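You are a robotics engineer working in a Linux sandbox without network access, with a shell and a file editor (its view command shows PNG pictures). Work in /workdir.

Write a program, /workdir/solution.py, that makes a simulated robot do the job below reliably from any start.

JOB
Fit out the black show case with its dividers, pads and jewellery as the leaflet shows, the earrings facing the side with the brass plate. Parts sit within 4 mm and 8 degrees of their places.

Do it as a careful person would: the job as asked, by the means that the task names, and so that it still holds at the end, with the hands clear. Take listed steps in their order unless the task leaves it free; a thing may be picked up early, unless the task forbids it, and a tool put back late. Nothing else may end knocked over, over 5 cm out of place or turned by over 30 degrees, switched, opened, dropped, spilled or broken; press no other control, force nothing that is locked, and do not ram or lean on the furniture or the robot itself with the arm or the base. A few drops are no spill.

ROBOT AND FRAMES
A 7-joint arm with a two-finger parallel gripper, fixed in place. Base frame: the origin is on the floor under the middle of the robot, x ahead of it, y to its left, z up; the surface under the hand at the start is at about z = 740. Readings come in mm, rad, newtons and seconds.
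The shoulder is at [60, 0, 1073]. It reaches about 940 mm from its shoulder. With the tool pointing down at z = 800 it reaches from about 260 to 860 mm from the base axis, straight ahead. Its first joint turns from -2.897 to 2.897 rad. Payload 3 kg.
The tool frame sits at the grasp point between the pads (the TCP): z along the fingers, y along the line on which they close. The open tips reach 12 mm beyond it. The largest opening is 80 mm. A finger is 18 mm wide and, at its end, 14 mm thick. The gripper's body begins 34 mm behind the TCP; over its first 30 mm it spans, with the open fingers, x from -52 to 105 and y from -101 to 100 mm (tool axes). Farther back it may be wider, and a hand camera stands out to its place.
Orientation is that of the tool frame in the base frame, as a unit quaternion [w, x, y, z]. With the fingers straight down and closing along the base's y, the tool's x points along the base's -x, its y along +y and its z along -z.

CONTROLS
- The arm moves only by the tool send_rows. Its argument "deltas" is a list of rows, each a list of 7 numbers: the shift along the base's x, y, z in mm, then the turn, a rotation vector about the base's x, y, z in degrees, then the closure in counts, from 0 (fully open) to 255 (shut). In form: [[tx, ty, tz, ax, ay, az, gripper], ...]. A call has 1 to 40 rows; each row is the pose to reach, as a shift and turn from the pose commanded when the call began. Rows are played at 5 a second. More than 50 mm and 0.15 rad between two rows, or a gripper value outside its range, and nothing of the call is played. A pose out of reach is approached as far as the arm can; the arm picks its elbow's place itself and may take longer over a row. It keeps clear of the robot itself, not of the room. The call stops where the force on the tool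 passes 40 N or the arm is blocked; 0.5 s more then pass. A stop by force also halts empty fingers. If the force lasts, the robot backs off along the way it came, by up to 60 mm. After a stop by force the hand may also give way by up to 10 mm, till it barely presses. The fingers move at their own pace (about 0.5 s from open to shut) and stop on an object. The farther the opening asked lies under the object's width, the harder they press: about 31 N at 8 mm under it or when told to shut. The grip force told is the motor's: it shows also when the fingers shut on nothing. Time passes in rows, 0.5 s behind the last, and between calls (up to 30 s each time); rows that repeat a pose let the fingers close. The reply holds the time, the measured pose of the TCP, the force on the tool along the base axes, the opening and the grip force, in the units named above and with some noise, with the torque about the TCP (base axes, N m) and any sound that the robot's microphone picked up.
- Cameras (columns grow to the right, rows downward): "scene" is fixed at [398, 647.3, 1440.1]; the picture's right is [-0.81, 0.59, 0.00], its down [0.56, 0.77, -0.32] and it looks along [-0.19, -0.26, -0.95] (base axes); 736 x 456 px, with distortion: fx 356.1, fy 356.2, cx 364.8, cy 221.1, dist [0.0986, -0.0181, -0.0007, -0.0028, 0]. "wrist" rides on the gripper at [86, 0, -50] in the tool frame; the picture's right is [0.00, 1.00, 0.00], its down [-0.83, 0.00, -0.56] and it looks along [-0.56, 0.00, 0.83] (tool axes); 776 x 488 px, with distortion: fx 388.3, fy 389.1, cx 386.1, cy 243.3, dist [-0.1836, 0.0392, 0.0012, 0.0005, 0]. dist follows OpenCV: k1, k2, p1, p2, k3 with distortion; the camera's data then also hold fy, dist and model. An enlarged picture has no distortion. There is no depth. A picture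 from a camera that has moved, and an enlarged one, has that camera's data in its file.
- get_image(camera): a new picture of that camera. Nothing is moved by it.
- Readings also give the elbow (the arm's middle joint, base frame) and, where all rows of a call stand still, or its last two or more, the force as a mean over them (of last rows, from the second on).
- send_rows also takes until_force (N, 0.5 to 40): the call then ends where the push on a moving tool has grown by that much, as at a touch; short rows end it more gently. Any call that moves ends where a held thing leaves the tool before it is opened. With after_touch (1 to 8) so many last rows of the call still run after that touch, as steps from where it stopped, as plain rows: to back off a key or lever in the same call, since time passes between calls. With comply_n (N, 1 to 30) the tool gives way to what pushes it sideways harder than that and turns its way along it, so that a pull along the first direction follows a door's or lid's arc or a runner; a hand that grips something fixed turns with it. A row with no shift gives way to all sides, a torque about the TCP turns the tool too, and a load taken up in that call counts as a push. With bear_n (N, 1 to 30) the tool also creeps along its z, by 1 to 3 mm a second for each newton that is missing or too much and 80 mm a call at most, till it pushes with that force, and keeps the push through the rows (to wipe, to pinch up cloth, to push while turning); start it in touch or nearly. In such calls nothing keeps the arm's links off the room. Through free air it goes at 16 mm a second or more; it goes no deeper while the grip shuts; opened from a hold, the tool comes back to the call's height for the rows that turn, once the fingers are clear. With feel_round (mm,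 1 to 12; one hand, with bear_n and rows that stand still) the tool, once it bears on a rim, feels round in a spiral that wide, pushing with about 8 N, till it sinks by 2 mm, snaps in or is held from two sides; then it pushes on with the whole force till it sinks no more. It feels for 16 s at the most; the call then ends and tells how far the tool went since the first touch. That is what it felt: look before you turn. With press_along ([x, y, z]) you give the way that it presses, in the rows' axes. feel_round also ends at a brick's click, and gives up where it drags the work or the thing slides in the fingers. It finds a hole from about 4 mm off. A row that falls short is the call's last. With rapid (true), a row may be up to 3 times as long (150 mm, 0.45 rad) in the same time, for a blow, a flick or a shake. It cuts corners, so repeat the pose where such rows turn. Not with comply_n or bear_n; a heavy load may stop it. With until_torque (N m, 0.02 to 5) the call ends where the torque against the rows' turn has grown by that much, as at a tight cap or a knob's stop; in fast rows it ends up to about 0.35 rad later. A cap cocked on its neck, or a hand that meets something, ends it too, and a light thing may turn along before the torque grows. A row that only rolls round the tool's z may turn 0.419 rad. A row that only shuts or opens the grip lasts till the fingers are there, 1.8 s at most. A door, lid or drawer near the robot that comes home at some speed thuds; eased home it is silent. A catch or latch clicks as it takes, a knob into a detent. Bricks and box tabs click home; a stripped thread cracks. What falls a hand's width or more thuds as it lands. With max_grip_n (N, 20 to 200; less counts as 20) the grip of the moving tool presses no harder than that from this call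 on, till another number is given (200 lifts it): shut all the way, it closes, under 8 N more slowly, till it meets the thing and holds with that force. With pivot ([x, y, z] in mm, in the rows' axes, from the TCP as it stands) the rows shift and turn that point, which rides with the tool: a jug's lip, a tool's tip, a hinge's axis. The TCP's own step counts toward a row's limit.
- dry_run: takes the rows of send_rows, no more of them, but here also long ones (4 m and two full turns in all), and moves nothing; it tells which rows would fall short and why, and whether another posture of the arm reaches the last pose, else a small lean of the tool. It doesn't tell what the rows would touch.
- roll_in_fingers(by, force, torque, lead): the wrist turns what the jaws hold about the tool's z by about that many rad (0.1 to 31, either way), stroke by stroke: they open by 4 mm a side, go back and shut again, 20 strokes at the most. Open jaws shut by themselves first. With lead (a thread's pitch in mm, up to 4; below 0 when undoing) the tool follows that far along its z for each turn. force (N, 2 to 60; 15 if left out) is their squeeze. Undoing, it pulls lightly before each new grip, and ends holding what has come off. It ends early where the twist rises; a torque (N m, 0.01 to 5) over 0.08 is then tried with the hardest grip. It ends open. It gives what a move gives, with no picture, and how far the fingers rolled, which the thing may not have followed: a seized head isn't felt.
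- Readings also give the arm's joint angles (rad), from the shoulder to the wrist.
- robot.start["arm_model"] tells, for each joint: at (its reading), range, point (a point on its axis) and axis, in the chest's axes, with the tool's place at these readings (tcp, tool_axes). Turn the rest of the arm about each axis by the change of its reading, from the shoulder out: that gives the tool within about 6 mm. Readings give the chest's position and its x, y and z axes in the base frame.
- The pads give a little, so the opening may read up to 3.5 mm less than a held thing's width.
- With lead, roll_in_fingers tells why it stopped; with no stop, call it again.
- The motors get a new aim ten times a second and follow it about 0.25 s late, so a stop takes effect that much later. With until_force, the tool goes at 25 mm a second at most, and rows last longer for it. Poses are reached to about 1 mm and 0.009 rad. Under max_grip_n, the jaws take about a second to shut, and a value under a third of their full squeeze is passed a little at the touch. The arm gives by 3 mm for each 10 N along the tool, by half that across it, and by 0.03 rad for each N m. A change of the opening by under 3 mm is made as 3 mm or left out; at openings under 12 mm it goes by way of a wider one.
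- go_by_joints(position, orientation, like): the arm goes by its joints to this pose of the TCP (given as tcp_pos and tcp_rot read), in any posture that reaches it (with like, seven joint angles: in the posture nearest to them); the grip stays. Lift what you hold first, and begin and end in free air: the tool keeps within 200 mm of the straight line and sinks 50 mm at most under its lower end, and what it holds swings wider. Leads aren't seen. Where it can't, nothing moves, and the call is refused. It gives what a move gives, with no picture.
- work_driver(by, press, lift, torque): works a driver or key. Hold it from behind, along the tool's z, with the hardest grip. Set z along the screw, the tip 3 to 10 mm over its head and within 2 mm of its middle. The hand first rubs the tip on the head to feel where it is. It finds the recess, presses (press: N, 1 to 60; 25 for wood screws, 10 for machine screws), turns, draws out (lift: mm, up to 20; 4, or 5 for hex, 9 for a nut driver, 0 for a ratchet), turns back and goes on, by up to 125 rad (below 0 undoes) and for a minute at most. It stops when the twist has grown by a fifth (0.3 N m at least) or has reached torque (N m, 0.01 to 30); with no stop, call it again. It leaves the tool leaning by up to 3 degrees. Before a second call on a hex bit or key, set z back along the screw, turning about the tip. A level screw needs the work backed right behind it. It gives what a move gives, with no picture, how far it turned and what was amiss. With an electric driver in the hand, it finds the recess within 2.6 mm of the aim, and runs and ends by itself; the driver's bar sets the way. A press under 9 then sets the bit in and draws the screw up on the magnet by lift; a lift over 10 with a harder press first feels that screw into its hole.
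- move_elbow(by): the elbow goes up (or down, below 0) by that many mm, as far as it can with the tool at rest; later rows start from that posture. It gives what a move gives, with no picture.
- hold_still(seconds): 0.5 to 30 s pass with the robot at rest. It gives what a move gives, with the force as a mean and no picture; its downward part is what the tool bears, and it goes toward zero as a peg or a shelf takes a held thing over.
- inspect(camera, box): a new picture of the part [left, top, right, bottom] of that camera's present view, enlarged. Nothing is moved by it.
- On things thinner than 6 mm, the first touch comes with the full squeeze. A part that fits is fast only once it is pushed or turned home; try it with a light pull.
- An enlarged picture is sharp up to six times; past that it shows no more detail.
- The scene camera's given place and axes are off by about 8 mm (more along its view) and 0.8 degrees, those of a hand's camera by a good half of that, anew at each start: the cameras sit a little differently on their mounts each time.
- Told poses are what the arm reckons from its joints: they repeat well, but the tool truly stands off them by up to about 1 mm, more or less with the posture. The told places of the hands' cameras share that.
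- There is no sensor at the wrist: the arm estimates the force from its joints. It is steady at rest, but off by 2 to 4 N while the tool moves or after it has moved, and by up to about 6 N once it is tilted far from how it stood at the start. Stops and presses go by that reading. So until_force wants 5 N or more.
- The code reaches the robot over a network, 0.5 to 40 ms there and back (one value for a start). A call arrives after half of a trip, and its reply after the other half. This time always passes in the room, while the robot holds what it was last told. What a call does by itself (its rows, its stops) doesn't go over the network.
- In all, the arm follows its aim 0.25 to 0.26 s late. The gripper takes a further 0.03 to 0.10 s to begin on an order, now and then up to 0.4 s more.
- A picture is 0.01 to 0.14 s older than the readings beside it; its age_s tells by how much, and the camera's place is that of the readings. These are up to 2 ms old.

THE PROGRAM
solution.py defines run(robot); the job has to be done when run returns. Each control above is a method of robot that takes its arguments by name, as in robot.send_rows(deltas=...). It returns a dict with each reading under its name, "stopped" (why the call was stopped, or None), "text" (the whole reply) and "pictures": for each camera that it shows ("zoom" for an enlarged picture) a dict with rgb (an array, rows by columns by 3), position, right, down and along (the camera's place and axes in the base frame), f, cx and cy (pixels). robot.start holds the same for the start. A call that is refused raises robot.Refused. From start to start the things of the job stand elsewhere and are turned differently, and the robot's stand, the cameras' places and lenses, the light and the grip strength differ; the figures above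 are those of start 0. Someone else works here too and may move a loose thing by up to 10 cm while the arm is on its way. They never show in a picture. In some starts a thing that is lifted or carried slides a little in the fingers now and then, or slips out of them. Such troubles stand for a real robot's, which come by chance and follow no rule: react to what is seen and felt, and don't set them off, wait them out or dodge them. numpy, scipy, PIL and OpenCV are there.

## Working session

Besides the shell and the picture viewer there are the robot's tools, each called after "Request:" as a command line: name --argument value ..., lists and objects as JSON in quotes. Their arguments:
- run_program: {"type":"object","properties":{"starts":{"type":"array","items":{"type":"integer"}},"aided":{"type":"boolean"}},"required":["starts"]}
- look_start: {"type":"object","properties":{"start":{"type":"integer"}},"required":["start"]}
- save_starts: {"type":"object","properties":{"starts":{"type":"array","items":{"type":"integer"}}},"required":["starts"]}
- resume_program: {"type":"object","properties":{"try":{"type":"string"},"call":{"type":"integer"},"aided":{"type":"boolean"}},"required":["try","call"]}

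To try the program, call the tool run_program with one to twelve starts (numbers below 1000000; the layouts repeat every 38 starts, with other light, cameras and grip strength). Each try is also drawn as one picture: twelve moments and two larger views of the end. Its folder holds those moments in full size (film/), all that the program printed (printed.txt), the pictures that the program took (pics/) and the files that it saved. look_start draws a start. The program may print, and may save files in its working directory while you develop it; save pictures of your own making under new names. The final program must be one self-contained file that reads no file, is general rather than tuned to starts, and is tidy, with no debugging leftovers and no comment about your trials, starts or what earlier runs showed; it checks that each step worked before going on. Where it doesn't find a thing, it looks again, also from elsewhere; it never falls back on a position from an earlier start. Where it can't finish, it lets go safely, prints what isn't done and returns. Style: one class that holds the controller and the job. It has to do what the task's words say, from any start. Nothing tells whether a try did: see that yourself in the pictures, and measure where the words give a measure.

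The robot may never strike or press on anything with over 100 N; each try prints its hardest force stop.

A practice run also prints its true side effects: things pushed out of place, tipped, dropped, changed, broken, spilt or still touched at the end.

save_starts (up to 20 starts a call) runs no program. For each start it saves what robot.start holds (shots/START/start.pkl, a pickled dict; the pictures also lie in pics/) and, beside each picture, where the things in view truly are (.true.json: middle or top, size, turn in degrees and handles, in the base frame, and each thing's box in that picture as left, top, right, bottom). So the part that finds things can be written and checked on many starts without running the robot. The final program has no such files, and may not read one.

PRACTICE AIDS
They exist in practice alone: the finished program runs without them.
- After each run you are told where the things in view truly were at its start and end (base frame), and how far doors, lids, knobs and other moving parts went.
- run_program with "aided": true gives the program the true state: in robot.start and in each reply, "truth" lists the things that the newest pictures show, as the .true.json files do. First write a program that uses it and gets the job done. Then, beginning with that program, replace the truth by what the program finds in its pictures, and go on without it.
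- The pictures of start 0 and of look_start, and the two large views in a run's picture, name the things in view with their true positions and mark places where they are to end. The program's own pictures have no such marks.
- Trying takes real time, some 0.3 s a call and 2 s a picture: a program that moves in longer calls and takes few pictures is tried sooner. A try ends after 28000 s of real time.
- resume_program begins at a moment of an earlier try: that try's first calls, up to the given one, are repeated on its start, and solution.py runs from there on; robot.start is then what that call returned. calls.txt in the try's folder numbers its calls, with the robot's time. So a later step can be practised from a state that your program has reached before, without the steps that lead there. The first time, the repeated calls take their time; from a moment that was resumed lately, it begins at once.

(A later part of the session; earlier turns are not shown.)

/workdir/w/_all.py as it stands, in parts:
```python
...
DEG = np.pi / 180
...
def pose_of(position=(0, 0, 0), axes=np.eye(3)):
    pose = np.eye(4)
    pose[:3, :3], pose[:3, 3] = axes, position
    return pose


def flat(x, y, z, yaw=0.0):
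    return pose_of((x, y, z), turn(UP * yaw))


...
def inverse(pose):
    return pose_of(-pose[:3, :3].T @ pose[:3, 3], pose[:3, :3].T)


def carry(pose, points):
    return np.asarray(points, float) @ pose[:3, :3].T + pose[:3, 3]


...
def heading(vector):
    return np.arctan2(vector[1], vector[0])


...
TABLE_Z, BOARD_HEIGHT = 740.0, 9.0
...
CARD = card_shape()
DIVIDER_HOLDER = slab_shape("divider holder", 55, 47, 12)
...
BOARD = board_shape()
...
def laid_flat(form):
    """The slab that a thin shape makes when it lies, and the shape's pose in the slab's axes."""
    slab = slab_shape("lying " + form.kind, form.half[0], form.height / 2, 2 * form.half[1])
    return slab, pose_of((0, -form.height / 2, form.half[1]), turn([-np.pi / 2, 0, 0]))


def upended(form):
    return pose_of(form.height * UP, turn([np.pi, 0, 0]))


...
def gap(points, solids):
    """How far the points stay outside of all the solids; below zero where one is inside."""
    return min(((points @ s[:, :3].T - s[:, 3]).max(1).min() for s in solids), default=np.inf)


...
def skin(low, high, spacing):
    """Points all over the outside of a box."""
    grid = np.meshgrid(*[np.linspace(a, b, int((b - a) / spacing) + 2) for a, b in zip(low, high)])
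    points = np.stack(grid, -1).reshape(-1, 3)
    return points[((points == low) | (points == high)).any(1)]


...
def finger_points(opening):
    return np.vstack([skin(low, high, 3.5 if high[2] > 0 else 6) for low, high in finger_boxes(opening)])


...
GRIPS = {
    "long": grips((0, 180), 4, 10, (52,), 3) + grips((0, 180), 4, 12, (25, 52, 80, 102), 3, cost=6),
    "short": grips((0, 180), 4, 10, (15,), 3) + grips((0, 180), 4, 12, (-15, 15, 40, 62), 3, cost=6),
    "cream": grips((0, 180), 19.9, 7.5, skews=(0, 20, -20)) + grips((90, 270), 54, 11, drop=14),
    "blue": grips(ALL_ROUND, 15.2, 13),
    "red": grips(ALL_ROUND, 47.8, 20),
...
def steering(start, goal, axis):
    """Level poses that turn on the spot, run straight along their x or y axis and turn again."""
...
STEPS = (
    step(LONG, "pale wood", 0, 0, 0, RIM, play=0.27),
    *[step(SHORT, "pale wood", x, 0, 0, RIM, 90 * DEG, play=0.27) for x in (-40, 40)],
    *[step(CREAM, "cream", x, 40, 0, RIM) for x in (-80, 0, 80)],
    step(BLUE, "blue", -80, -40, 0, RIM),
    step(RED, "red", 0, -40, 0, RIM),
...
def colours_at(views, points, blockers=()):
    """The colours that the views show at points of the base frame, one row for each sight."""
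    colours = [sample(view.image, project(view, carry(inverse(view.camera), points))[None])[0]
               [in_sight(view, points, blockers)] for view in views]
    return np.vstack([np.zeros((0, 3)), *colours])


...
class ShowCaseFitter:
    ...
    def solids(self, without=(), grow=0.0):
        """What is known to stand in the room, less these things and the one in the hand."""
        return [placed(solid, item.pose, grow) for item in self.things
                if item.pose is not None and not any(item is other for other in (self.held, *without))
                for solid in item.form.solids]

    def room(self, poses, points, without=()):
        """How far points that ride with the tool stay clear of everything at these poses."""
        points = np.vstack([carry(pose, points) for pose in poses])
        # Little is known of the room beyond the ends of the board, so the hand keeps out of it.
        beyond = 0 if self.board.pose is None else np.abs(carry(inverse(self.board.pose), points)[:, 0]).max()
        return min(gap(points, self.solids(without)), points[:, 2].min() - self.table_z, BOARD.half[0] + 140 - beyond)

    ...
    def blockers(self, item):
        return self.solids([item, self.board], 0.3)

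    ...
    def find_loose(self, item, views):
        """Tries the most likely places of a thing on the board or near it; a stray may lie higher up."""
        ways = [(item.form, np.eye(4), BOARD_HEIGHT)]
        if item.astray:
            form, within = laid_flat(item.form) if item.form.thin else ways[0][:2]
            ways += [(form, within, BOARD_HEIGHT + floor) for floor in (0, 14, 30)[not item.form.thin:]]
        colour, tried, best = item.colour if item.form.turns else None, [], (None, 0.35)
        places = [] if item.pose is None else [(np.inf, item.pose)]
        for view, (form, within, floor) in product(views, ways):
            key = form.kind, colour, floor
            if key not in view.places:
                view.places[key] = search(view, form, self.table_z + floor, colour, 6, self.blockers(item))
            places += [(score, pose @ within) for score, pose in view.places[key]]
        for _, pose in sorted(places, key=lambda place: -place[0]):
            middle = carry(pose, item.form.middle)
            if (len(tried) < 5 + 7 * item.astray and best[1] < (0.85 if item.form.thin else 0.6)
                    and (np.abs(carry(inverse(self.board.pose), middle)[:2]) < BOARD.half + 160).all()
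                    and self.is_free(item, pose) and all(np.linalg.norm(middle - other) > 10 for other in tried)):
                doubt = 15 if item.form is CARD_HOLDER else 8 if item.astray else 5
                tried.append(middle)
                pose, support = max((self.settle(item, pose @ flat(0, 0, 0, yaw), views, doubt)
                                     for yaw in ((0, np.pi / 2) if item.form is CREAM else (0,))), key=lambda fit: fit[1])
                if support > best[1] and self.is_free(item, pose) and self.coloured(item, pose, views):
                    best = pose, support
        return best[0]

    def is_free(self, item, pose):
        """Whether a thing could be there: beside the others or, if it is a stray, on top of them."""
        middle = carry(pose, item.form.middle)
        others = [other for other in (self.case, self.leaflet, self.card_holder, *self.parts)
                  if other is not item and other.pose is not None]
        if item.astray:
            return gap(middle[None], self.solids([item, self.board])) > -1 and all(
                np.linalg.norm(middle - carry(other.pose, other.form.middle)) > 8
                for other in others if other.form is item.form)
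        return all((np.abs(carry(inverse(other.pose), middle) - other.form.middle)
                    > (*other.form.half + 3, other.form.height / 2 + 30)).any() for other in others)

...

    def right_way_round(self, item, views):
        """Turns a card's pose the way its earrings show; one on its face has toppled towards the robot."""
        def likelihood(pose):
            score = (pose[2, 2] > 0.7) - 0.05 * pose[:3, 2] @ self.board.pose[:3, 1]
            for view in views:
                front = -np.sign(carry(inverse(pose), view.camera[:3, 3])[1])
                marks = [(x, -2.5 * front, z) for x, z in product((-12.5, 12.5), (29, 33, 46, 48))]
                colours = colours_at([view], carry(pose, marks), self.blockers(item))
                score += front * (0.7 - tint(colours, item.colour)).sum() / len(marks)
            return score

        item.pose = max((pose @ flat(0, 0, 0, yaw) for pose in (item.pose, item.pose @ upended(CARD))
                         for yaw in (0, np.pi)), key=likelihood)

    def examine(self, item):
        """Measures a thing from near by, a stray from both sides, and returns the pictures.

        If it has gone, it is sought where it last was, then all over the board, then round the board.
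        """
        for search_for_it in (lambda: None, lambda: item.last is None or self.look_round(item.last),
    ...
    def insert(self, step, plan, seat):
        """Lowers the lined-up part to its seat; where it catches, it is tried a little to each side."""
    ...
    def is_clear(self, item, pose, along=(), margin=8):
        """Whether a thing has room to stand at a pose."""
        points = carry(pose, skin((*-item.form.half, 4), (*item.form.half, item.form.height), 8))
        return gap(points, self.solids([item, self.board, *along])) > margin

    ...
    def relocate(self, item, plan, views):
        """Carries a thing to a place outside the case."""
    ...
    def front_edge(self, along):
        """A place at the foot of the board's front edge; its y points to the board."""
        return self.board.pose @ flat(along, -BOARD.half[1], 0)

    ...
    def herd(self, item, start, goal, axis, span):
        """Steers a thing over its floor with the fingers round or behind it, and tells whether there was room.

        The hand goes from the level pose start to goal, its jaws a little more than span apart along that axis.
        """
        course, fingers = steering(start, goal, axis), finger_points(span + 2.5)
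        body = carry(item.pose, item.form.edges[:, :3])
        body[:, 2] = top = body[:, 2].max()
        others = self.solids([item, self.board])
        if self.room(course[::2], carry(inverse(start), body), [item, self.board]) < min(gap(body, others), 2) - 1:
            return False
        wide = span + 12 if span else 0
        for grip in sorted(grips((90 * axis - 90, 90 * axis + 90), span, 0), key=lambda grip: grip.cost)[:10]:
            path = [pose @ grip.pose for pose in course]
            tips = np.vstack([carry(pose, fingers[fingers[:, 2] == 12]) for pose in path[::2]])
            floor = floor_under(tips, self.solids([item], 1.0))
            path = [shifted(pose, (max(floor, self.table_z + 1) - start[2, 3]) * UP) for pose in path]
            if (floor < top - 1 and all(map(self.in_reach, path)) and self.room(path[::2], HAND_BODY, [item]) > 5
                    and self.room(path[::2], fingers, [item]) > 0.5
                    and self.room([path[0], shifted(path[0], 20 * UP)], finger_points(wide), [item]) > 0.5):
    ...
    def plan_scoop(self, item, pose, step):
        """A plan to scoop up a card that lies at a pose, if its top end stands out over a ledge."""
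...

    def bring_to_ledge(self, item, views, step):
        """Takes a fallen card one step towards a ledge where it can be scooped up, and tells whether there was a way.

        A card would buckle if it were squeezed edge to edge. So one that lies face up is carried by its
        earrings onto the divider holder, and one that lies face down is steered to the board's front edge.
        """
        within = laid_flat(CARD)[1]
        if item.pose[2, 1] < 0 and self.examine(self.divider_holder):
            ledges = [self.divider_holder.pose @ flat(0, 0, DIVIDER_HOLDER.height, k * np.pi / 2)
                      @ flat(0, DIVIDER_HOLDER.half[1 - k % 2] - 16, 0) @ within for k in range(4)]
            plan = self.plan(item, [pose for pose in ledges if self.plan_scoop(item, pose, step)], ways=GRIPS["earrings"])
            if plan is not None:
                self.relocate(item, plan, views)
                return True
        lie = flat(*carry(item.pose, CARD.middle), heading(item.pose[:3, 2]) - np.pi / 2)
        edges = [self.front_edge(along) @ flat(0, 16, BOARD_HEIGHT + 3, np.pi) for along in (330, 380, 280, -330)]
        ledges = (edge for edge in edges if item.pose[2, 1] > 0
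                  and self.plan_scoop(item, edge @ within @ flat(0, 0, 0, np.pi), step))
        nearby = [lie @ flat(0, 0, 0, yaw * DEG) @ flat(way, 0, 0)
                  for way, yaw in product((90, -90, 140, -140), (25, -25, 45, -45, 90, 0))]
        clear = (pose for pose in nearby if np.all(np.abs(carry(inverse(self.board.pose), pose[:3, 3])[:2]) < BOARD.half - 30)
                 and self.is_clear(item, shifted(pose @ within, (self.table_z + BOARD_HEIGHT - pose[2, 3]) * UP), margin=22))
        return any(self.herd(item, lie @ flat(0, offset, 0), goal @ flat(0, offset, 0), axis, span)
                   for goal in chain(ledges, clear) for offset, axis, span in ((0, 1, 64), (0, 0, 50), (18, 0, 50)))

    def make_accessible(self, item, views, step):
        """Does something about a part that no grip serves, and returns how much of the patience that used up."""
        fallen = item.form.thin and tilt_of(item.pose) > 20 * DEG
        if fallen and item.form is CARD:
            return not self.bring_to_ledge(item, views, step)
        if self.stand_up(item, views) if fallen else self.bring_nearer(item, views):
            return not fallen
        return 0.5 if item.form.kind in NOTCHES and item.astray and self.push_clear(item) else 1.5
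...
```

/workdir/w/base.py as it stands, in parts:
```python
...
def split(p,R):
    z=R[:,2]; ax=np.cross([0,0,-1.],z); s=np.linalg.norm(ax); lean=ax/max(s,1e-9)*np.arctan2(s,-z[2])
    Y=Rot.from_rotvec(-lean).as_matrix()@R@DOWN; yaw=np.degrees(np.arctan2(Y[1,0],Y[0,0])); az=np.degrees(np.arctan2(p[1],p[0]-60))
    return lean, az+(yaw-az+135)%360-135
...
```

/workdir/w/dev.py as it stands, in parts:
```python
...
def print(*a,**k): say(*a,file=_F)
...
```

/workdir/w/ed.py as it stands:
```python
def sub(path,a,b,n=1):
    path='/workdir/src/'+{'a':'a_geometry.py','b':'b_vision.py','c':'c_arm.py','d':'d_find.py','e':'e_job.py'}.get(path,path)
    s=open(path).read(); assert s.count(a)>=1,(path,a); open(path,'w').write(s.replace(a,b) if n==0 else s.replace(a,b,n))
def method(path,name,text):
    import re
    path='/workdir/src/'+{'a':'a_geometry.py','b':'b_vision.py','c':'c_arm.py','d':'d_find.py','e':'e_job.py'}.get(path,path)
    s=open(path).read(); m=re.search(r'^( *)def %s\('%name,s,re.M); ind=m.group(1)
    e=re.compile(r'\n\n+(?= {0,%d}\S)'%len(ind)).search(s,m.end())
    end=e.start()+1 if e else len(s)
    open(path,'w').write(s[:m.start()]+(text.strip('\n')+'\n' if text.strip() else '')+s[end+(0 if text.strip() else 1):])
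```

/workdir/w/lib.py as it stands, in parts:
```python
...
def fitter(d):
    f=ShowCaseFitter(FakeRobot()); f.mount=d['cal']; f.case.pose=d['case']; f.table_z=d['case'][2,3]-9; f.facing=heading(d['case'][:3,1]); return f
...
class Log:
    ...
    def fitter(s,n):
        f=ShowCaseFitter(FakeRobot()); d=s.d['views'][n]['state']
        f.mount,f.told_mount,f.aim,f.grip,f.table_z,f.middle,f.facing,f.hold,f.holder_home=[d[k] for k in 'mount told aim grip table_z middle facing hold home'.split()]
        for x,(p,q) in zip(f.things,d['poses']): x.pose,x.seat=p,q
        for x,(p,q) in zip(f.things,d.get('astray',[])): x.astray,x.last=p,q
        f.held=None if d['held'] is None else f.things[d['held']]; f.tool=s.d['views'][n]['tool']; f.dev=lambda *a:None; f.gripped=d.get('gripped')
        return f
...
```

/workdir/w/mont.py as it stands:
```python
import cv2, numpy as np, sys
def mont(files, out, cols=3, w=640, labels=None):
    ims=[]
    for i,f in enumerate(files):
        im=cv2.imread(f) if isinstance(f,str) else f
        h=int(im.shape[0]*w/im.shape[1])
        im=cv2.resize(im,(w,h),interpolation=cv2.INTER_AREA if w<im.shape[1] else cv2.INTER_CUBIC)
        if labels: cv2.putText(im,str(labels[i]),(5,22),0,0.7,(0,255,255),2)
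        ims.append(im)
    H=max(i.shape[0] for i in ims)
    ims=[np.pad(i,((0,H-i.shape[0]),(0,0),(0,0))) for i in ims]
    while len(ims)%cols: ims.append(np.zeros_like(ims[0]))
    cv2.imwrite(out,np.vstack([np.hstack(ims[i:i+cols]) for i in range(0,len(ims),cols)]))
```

View /workdir/w/m.png

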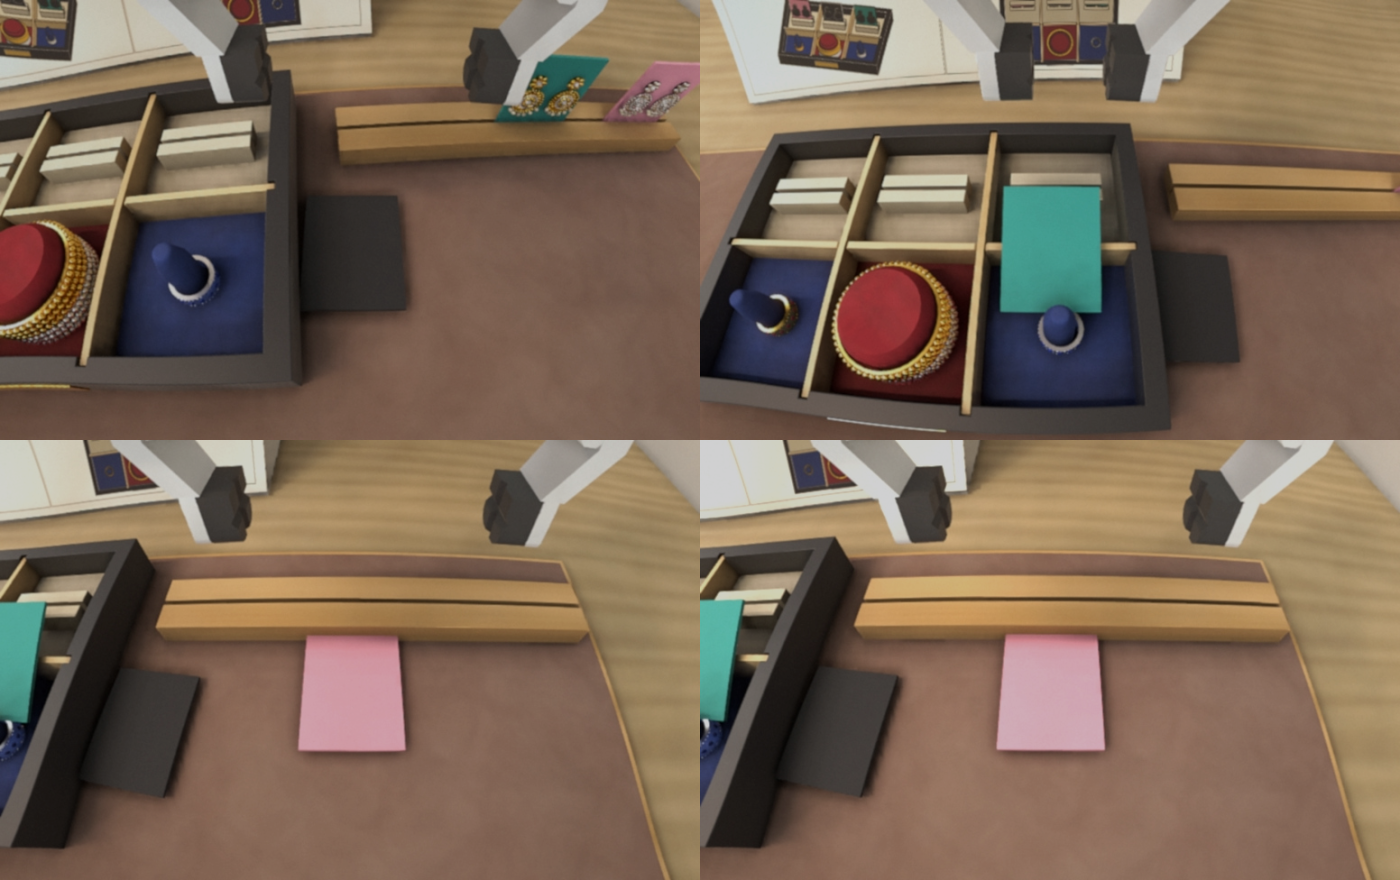

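```bash
cd /workdir; cat > /tmp/e2.py <<'EOF'
import sys; sys.path.insert(0,'/workdir/w')
from ed import *
method('d','right_way_round','''
    def right_way_round(self, item, views):
        """Turns a card's pose the way its earrings show; one on its face has toppled towards the robot."""
        def hues(view, pose, y, heights):
            points = carry(pose, list(product((-12.5, 12.5), [y], heights)))
            return np.diff(np.log(colours_at([view], points, self.blockers(item)) + 0.02))

        def likelihood(pose):
            score = 8 * (pose[2, 2] > 0.7) - 0.4 * pose[:3, 2] @ self.board.pose[:3, 1]
            for view in views:
                front = -np.sign(carry(inverse(pose), view.camera[:3, 3])[1])
                own, marks = hues(view, pose, 0, (6, 9, 56, 59)), hues(view, pose, -2.5 * front, (27, 35, 45, 48))
                if len(own):
                    score += front * np.sum((np.linalg.norm(marks - np.median(own, 0), axis=1) > 0.15) - 0.3)
            return score

        item.pose = max((pose @ flat(0, 0, 0, yaw) for pose in (item.pose, item.pose @ upended(CARD))
                         for yaw in (0, np.pi)), key=likelihood)
''')
sub('e','''        course, fingers = steering(start, goal, axis), finger_points(span + 2.5)
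        body = carry(item.pose, item.form.edges[:, :3])
        body[:, 2] = top = body[:, 2].max()
        others = self.solids([item, self.board])
        if self.room(course[::2], carry(inverse(start), body), [item, self.board]) < min(gap(body, others), 2) - 1:
            return False
''','''        course, fingers, form = steering(start, goal, axis), finger_points(span + 2.5), item.form
        core = carry(item.pose, skin((8 - form.half[0], 0, 8), (form.half[0] - 8, 0, form.height - 8), 6))
        core[:, 2] = top = carry(item.pose, form.edges[:, :3])[:, 2].max()
        if self.room(course[::2], carry(inverse(start), core), [item, self.board]) < 0:
            return False
''')
method('e','bring_to_ledge','''
    def bring_to_ledge(self, item, views, step):
        """Takes a fallen card one step towards a ledge where it can be scooped up, and tells whether there was a way.

        A card would buckle if it were squeezed edge to edge. So one that lies face up is carried by its
        earrings onto the divider holder, and one that lies face down is steered to the board's front edge.
        """
        within, face_up = laid_flat(CARD)[1], item.pose[2, 1] < 0
        if face_up and self.examine(self.divider_holder):
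            ledges = [self.divider_holder.pose @ flat(0, 0, DIVIDER_HOLDER.height, k * np.pi / 2)
                      @ flat(0, DIVIDER_HOLDER.half[1 - k % 2] - 16, 0) @ within for k in range(4)]
            goals = [pose for pose in ledges if self.plan_scoop(item, pose, step)]
            plan = self.plan(item, goals, ways=GRIPS["earrings"])
            if plan is not None:
                self.relocate(item, plan, views)
                return True
        lie = flat(*carry(item.pose, CARD.middle)[:2], self.table_z + BOARD_HEIGHT, heading(item.pose[:3, 2]) - np.pi / 2)
        cages = (flat(0, 0, 0), 1, CARD.height), (flat(0, 0, 0), 0, 50), (flat(0, 18, 0), 0, 50)
        for along in () if face_up else (330, 380, 280, -330):
            goal = self.front_edge(along) @ flat(0, 16, BOARD_HEIGHT + 3, np.pi)
            if (self.plan_scoop(item, goal @ within @ flat(0, 0, 0, np.pi), step)
                    and any(self.herd(item, lie @ cage, goal @ cage, *more) for cage, *more in cages)):
                return True
        # Hemmed in, it is first steered out into the open.
        for way, yaw, (cage, axis, span) in product((90, -90, 140, -140), (0, 20, -20, 40, -40), cages):
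            goal = lie @ cage @ flat(0, 0, 0, yaw * DEG) @ pose_of(way * np.eye(3)[axis])
            pose = goal @ inverse(cage) @ within
            if (self.beyond_board(pose[:3, 3]) < -30 and self.is_clear(item, pose, margin=20)
                    and self.herd(item, lie @ cage, goal, axis, span)):
                return True
        return False
''')
sub('d','''(np.abs(carry(inverse(self.board.pose), middle)[:2]) < BOARD.half + 160).all()
                    and self.is_free''','''self.beyond_board(middle) < 160 and self.is_free''')
sub('d','''    def is_free(self''','''    def beyond_board(self, point):
        return (np.abs(carry(inverse(self.board.pose), point)[:2]) - BOARD.half).max()

    def is_free(self''')
sub('d','''self.beyond_board(middle) < 160 and self.is_free(item, pose) and all(''','''self.beyond_board(middle) < 160 and self.is_free(item, pose)
                    and all(''')
EOF
python /tmp/e2.py; cat > w/t32.py <<'EOF'
import sys,time; sys.path.insert(0,'/workdir/w')
from lib import *
def setup(run,n,name):
    L=Log(run); f=L.fitter(n); it=[p for p in f.parts if p.name==name and p.astray][0]; f.opening=20
    return L,f,it
def test(run,n,name):
    L,f,it=setup(run,n,name); B=inverse(f.board.pose); t0=time.time()
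    f.right_way_round(it,[L.view(n-1),L.view(n-2)])
    print(name,carry(B,carry(it.pose,CARD.middle)),'y',it.pose[:3,1]@f.board.pose[:3,:3],'z',it.pose[:3,2]@f.board.pose[:3,:3])
    herd=f.herd
    def h(item,start,goal,axis,span):
        r=herd(item,start,goal,axis,span)
        if r: print('   ',carry(B,start[:3,3]).round(),carry(B,goal[:3,3]).round(),axis,'%.1fs'%(time.time()-t0))
        return r
    f.herd=h; f.open_to=lambda *a:None; f.touch_down=lambda p:None; f.examine=lambda x:[1]; f.relocate=lambda *a:print('  pinch')
    print('   ',f.bring_to_ledge(it,None,STEPS[13]))
if __name__=='__main__':
    for a in sys.argv[2:]: n,c=a.split(':'); test(sys.argv[1],int(n),c+' card')
EOF
OMP_NUM_THREADS=1 python w/t32.py 030_start251 7:black 23:black 36:teal 50:pink 56:pink 58:pink 62:pink
```

```text
black card [82.02 44.68 42.71] y [-0.07 -0.05 -1.  ] z [ 0.55  0.83 -0.08]
    False
black card [157.12  39.47  13.18] y [-0. -0.  1.] z [-0.09 -1.   -0.  ]
    [157.  39.   9.] [180. -48.   9.] 1 1.8s
    True
teal card [76.81 62.52 40.94] y [ 0.01 -0.33  0.94] z [-0.   -0.94 -0.33]
    [77. 62.  9.] [ 380. -154.   12.] 0 1.1s
    True
pink card [265.77 -14.47  18.06] y [0.25 0.02 0.97] z [ 0.97 -0.01 -0.25]
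    [266. -14.   9.] [ 330. -154.   12.] 1 0.5s
    True
pink card [266.13  63.67  13.36] y [0. 0. 1.] z [ 0. -1.  0.]
    [266.  46.   9.] [ 330. -172.   12.] 0 0.6s
    True
pink card [266.21  63.39  13.4 ] y [ 0. -0.  1.] z [ 0. -1. -0.]
    [266.  45.   9.] [ 330. -172.   12.] 0 0.6s
    True
pink card [266.21  63.56  13.54] y [0. 0. 1.] z [ 0. -1.  0.]
    [266.  46.   9.] [ 330. -172.   12.] 0 0.6s
    True
```

```bash
cd /workdir; ls; wc -l src/*.py; cat w/b.sh; cat w/main_d.py
```

```text
pics
runs
shots
solution.py
src
start0
w
  462 src/a_geometry.py
  260 src/b_vision.py
  215 src/c_arm.py
  380 src/d_find.py
  555 src/e_job.py
 1872 total
#!/bin/bash
grep -v -E "^      (held|miss|insert|pad|elbow)|touch F|   travel .*False|line_up.*None|put_in.*True" $1/dev.txt | sed -E 's/( [a-z]{3,4}:[0-9.]+)+//g; s/plan\(c([0-9.]+)[^)]*\)/c\1/; s/ +/ /g' | cut -c1-170
# drop tests: lets go of parts on purpose, early in the carry, to practise the recovery
def main(s,first):
    rng=np.random.default_rng(int(abs(s.tool[0,3]*7+s.mount[0,3]*1000+s.robot.start['pictures']['wrist']['f']*1000))%100000 if SEED is None else SEED)
    st=SimpleNamespace(left=None,count={},on=False)
    follow=s.follow; put_in=s.put_in
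    def fol(poses,**o):
        if st.on and st.left is not None and s.held is not None:
            if len(poses)>st.left:
                k=int(st.left); part=poses[:k+2]; rows=s.rows(part)
                for r in rows[k:]: r[6]=int(np.clip(255*(1-(s.opening+9)/80),0,255))
                s.note(s.robot.send_rows(deltas=rows)); s.aim=s.tool; st.left=None
                print('DROP',s.held.name,'row',k,'at',s.tool[:3,3],'call',s.robot.n); st.item=s.held
                s.note(s.robot.send_rows(deltas=s.rows([s.aim]*2))); return False
            st.left-=len(poses)
        return follow(poses,**o)
    def pin(step,plan):
        i=[x is step for x in STEPS].index(True)
        st.on=True
        if st.count.get(i,0)<REPEAT and step.form.kind in KINDS and rng.random()<KINDS[step.form.kind]: st.left=rng.integers(*DROP_ROWS)
        st.count[i]=st.count.get(i,0)+1
        r=put_in(step,plan); st.on=False; st.left=None; return r
    s.follow=fol; s.put_in=pin
    ex=s.examine
    def examine(item):
        was=item.astray; v=ex(item)
        if was or item.astray:
            key={'red':'drum'}.get(item.form.kind,item.form.kind)
            ts=[t for t in s.robot.truth or [] if key in t['name'].replace('earring','') and (item.form.turns in (2,4) or item.colour in t['name'])]
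            c=carry(item.pose,item.form.middle) if item.pose is not None else item.last
            t=min(ts,key=lambda t:np.linalg.norm(c-t['centre'])) if ts else None
            print('  STRAY',item.name,'found' if v else 'MISSING',c,'tilt %.0f'%(tilt_of(item.pose)/DEG if v else -1),'board',carry(inverse(s.board.pose),c).round(),'truth',t and (t['centre'],t['yaw'],t['tilt'],t['foot_top_z']))
        return v
    s.examine=examine
    if first is None: print('prepare',s.prepare(),[x.name for x in s.things if x.pose is None])
    for step in STEPS[first or 0:LAST]:
        if step.seat[2,3]>CASE_FLOOR and not any(p.seat is not None and p.form.half[0]==PAD_HALF and np.hypot(*(p.seat-step.seat)[:2,3])<10 for p in s.parts): continue
        if not s.fit_part(step):
            say('FAILED',step.form.kind,step.colour); print('FAILED',step.form.kind,step.colour)
            if s.held: s.let_go(40)
            if STOP: break
            for p in s.parts:
                if p.astray and p.seat is None: p.astray=False; p.colour='gone'; p.pose=p.pose if p.pose is not None else flat(0,-2000,0)
    if s.holder_home is not None: say('home',s.slide_card_holder([np.zeros(3)]))
    s.survey(SURVEY[:1])
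COLOURS['gone']=((9,.1),(9,.1),(2,3))
SEED=1; DROP_ROWS=(9,14); LAST=16; REPEAT=2; STOP=False
KINDS={"card":1}
```

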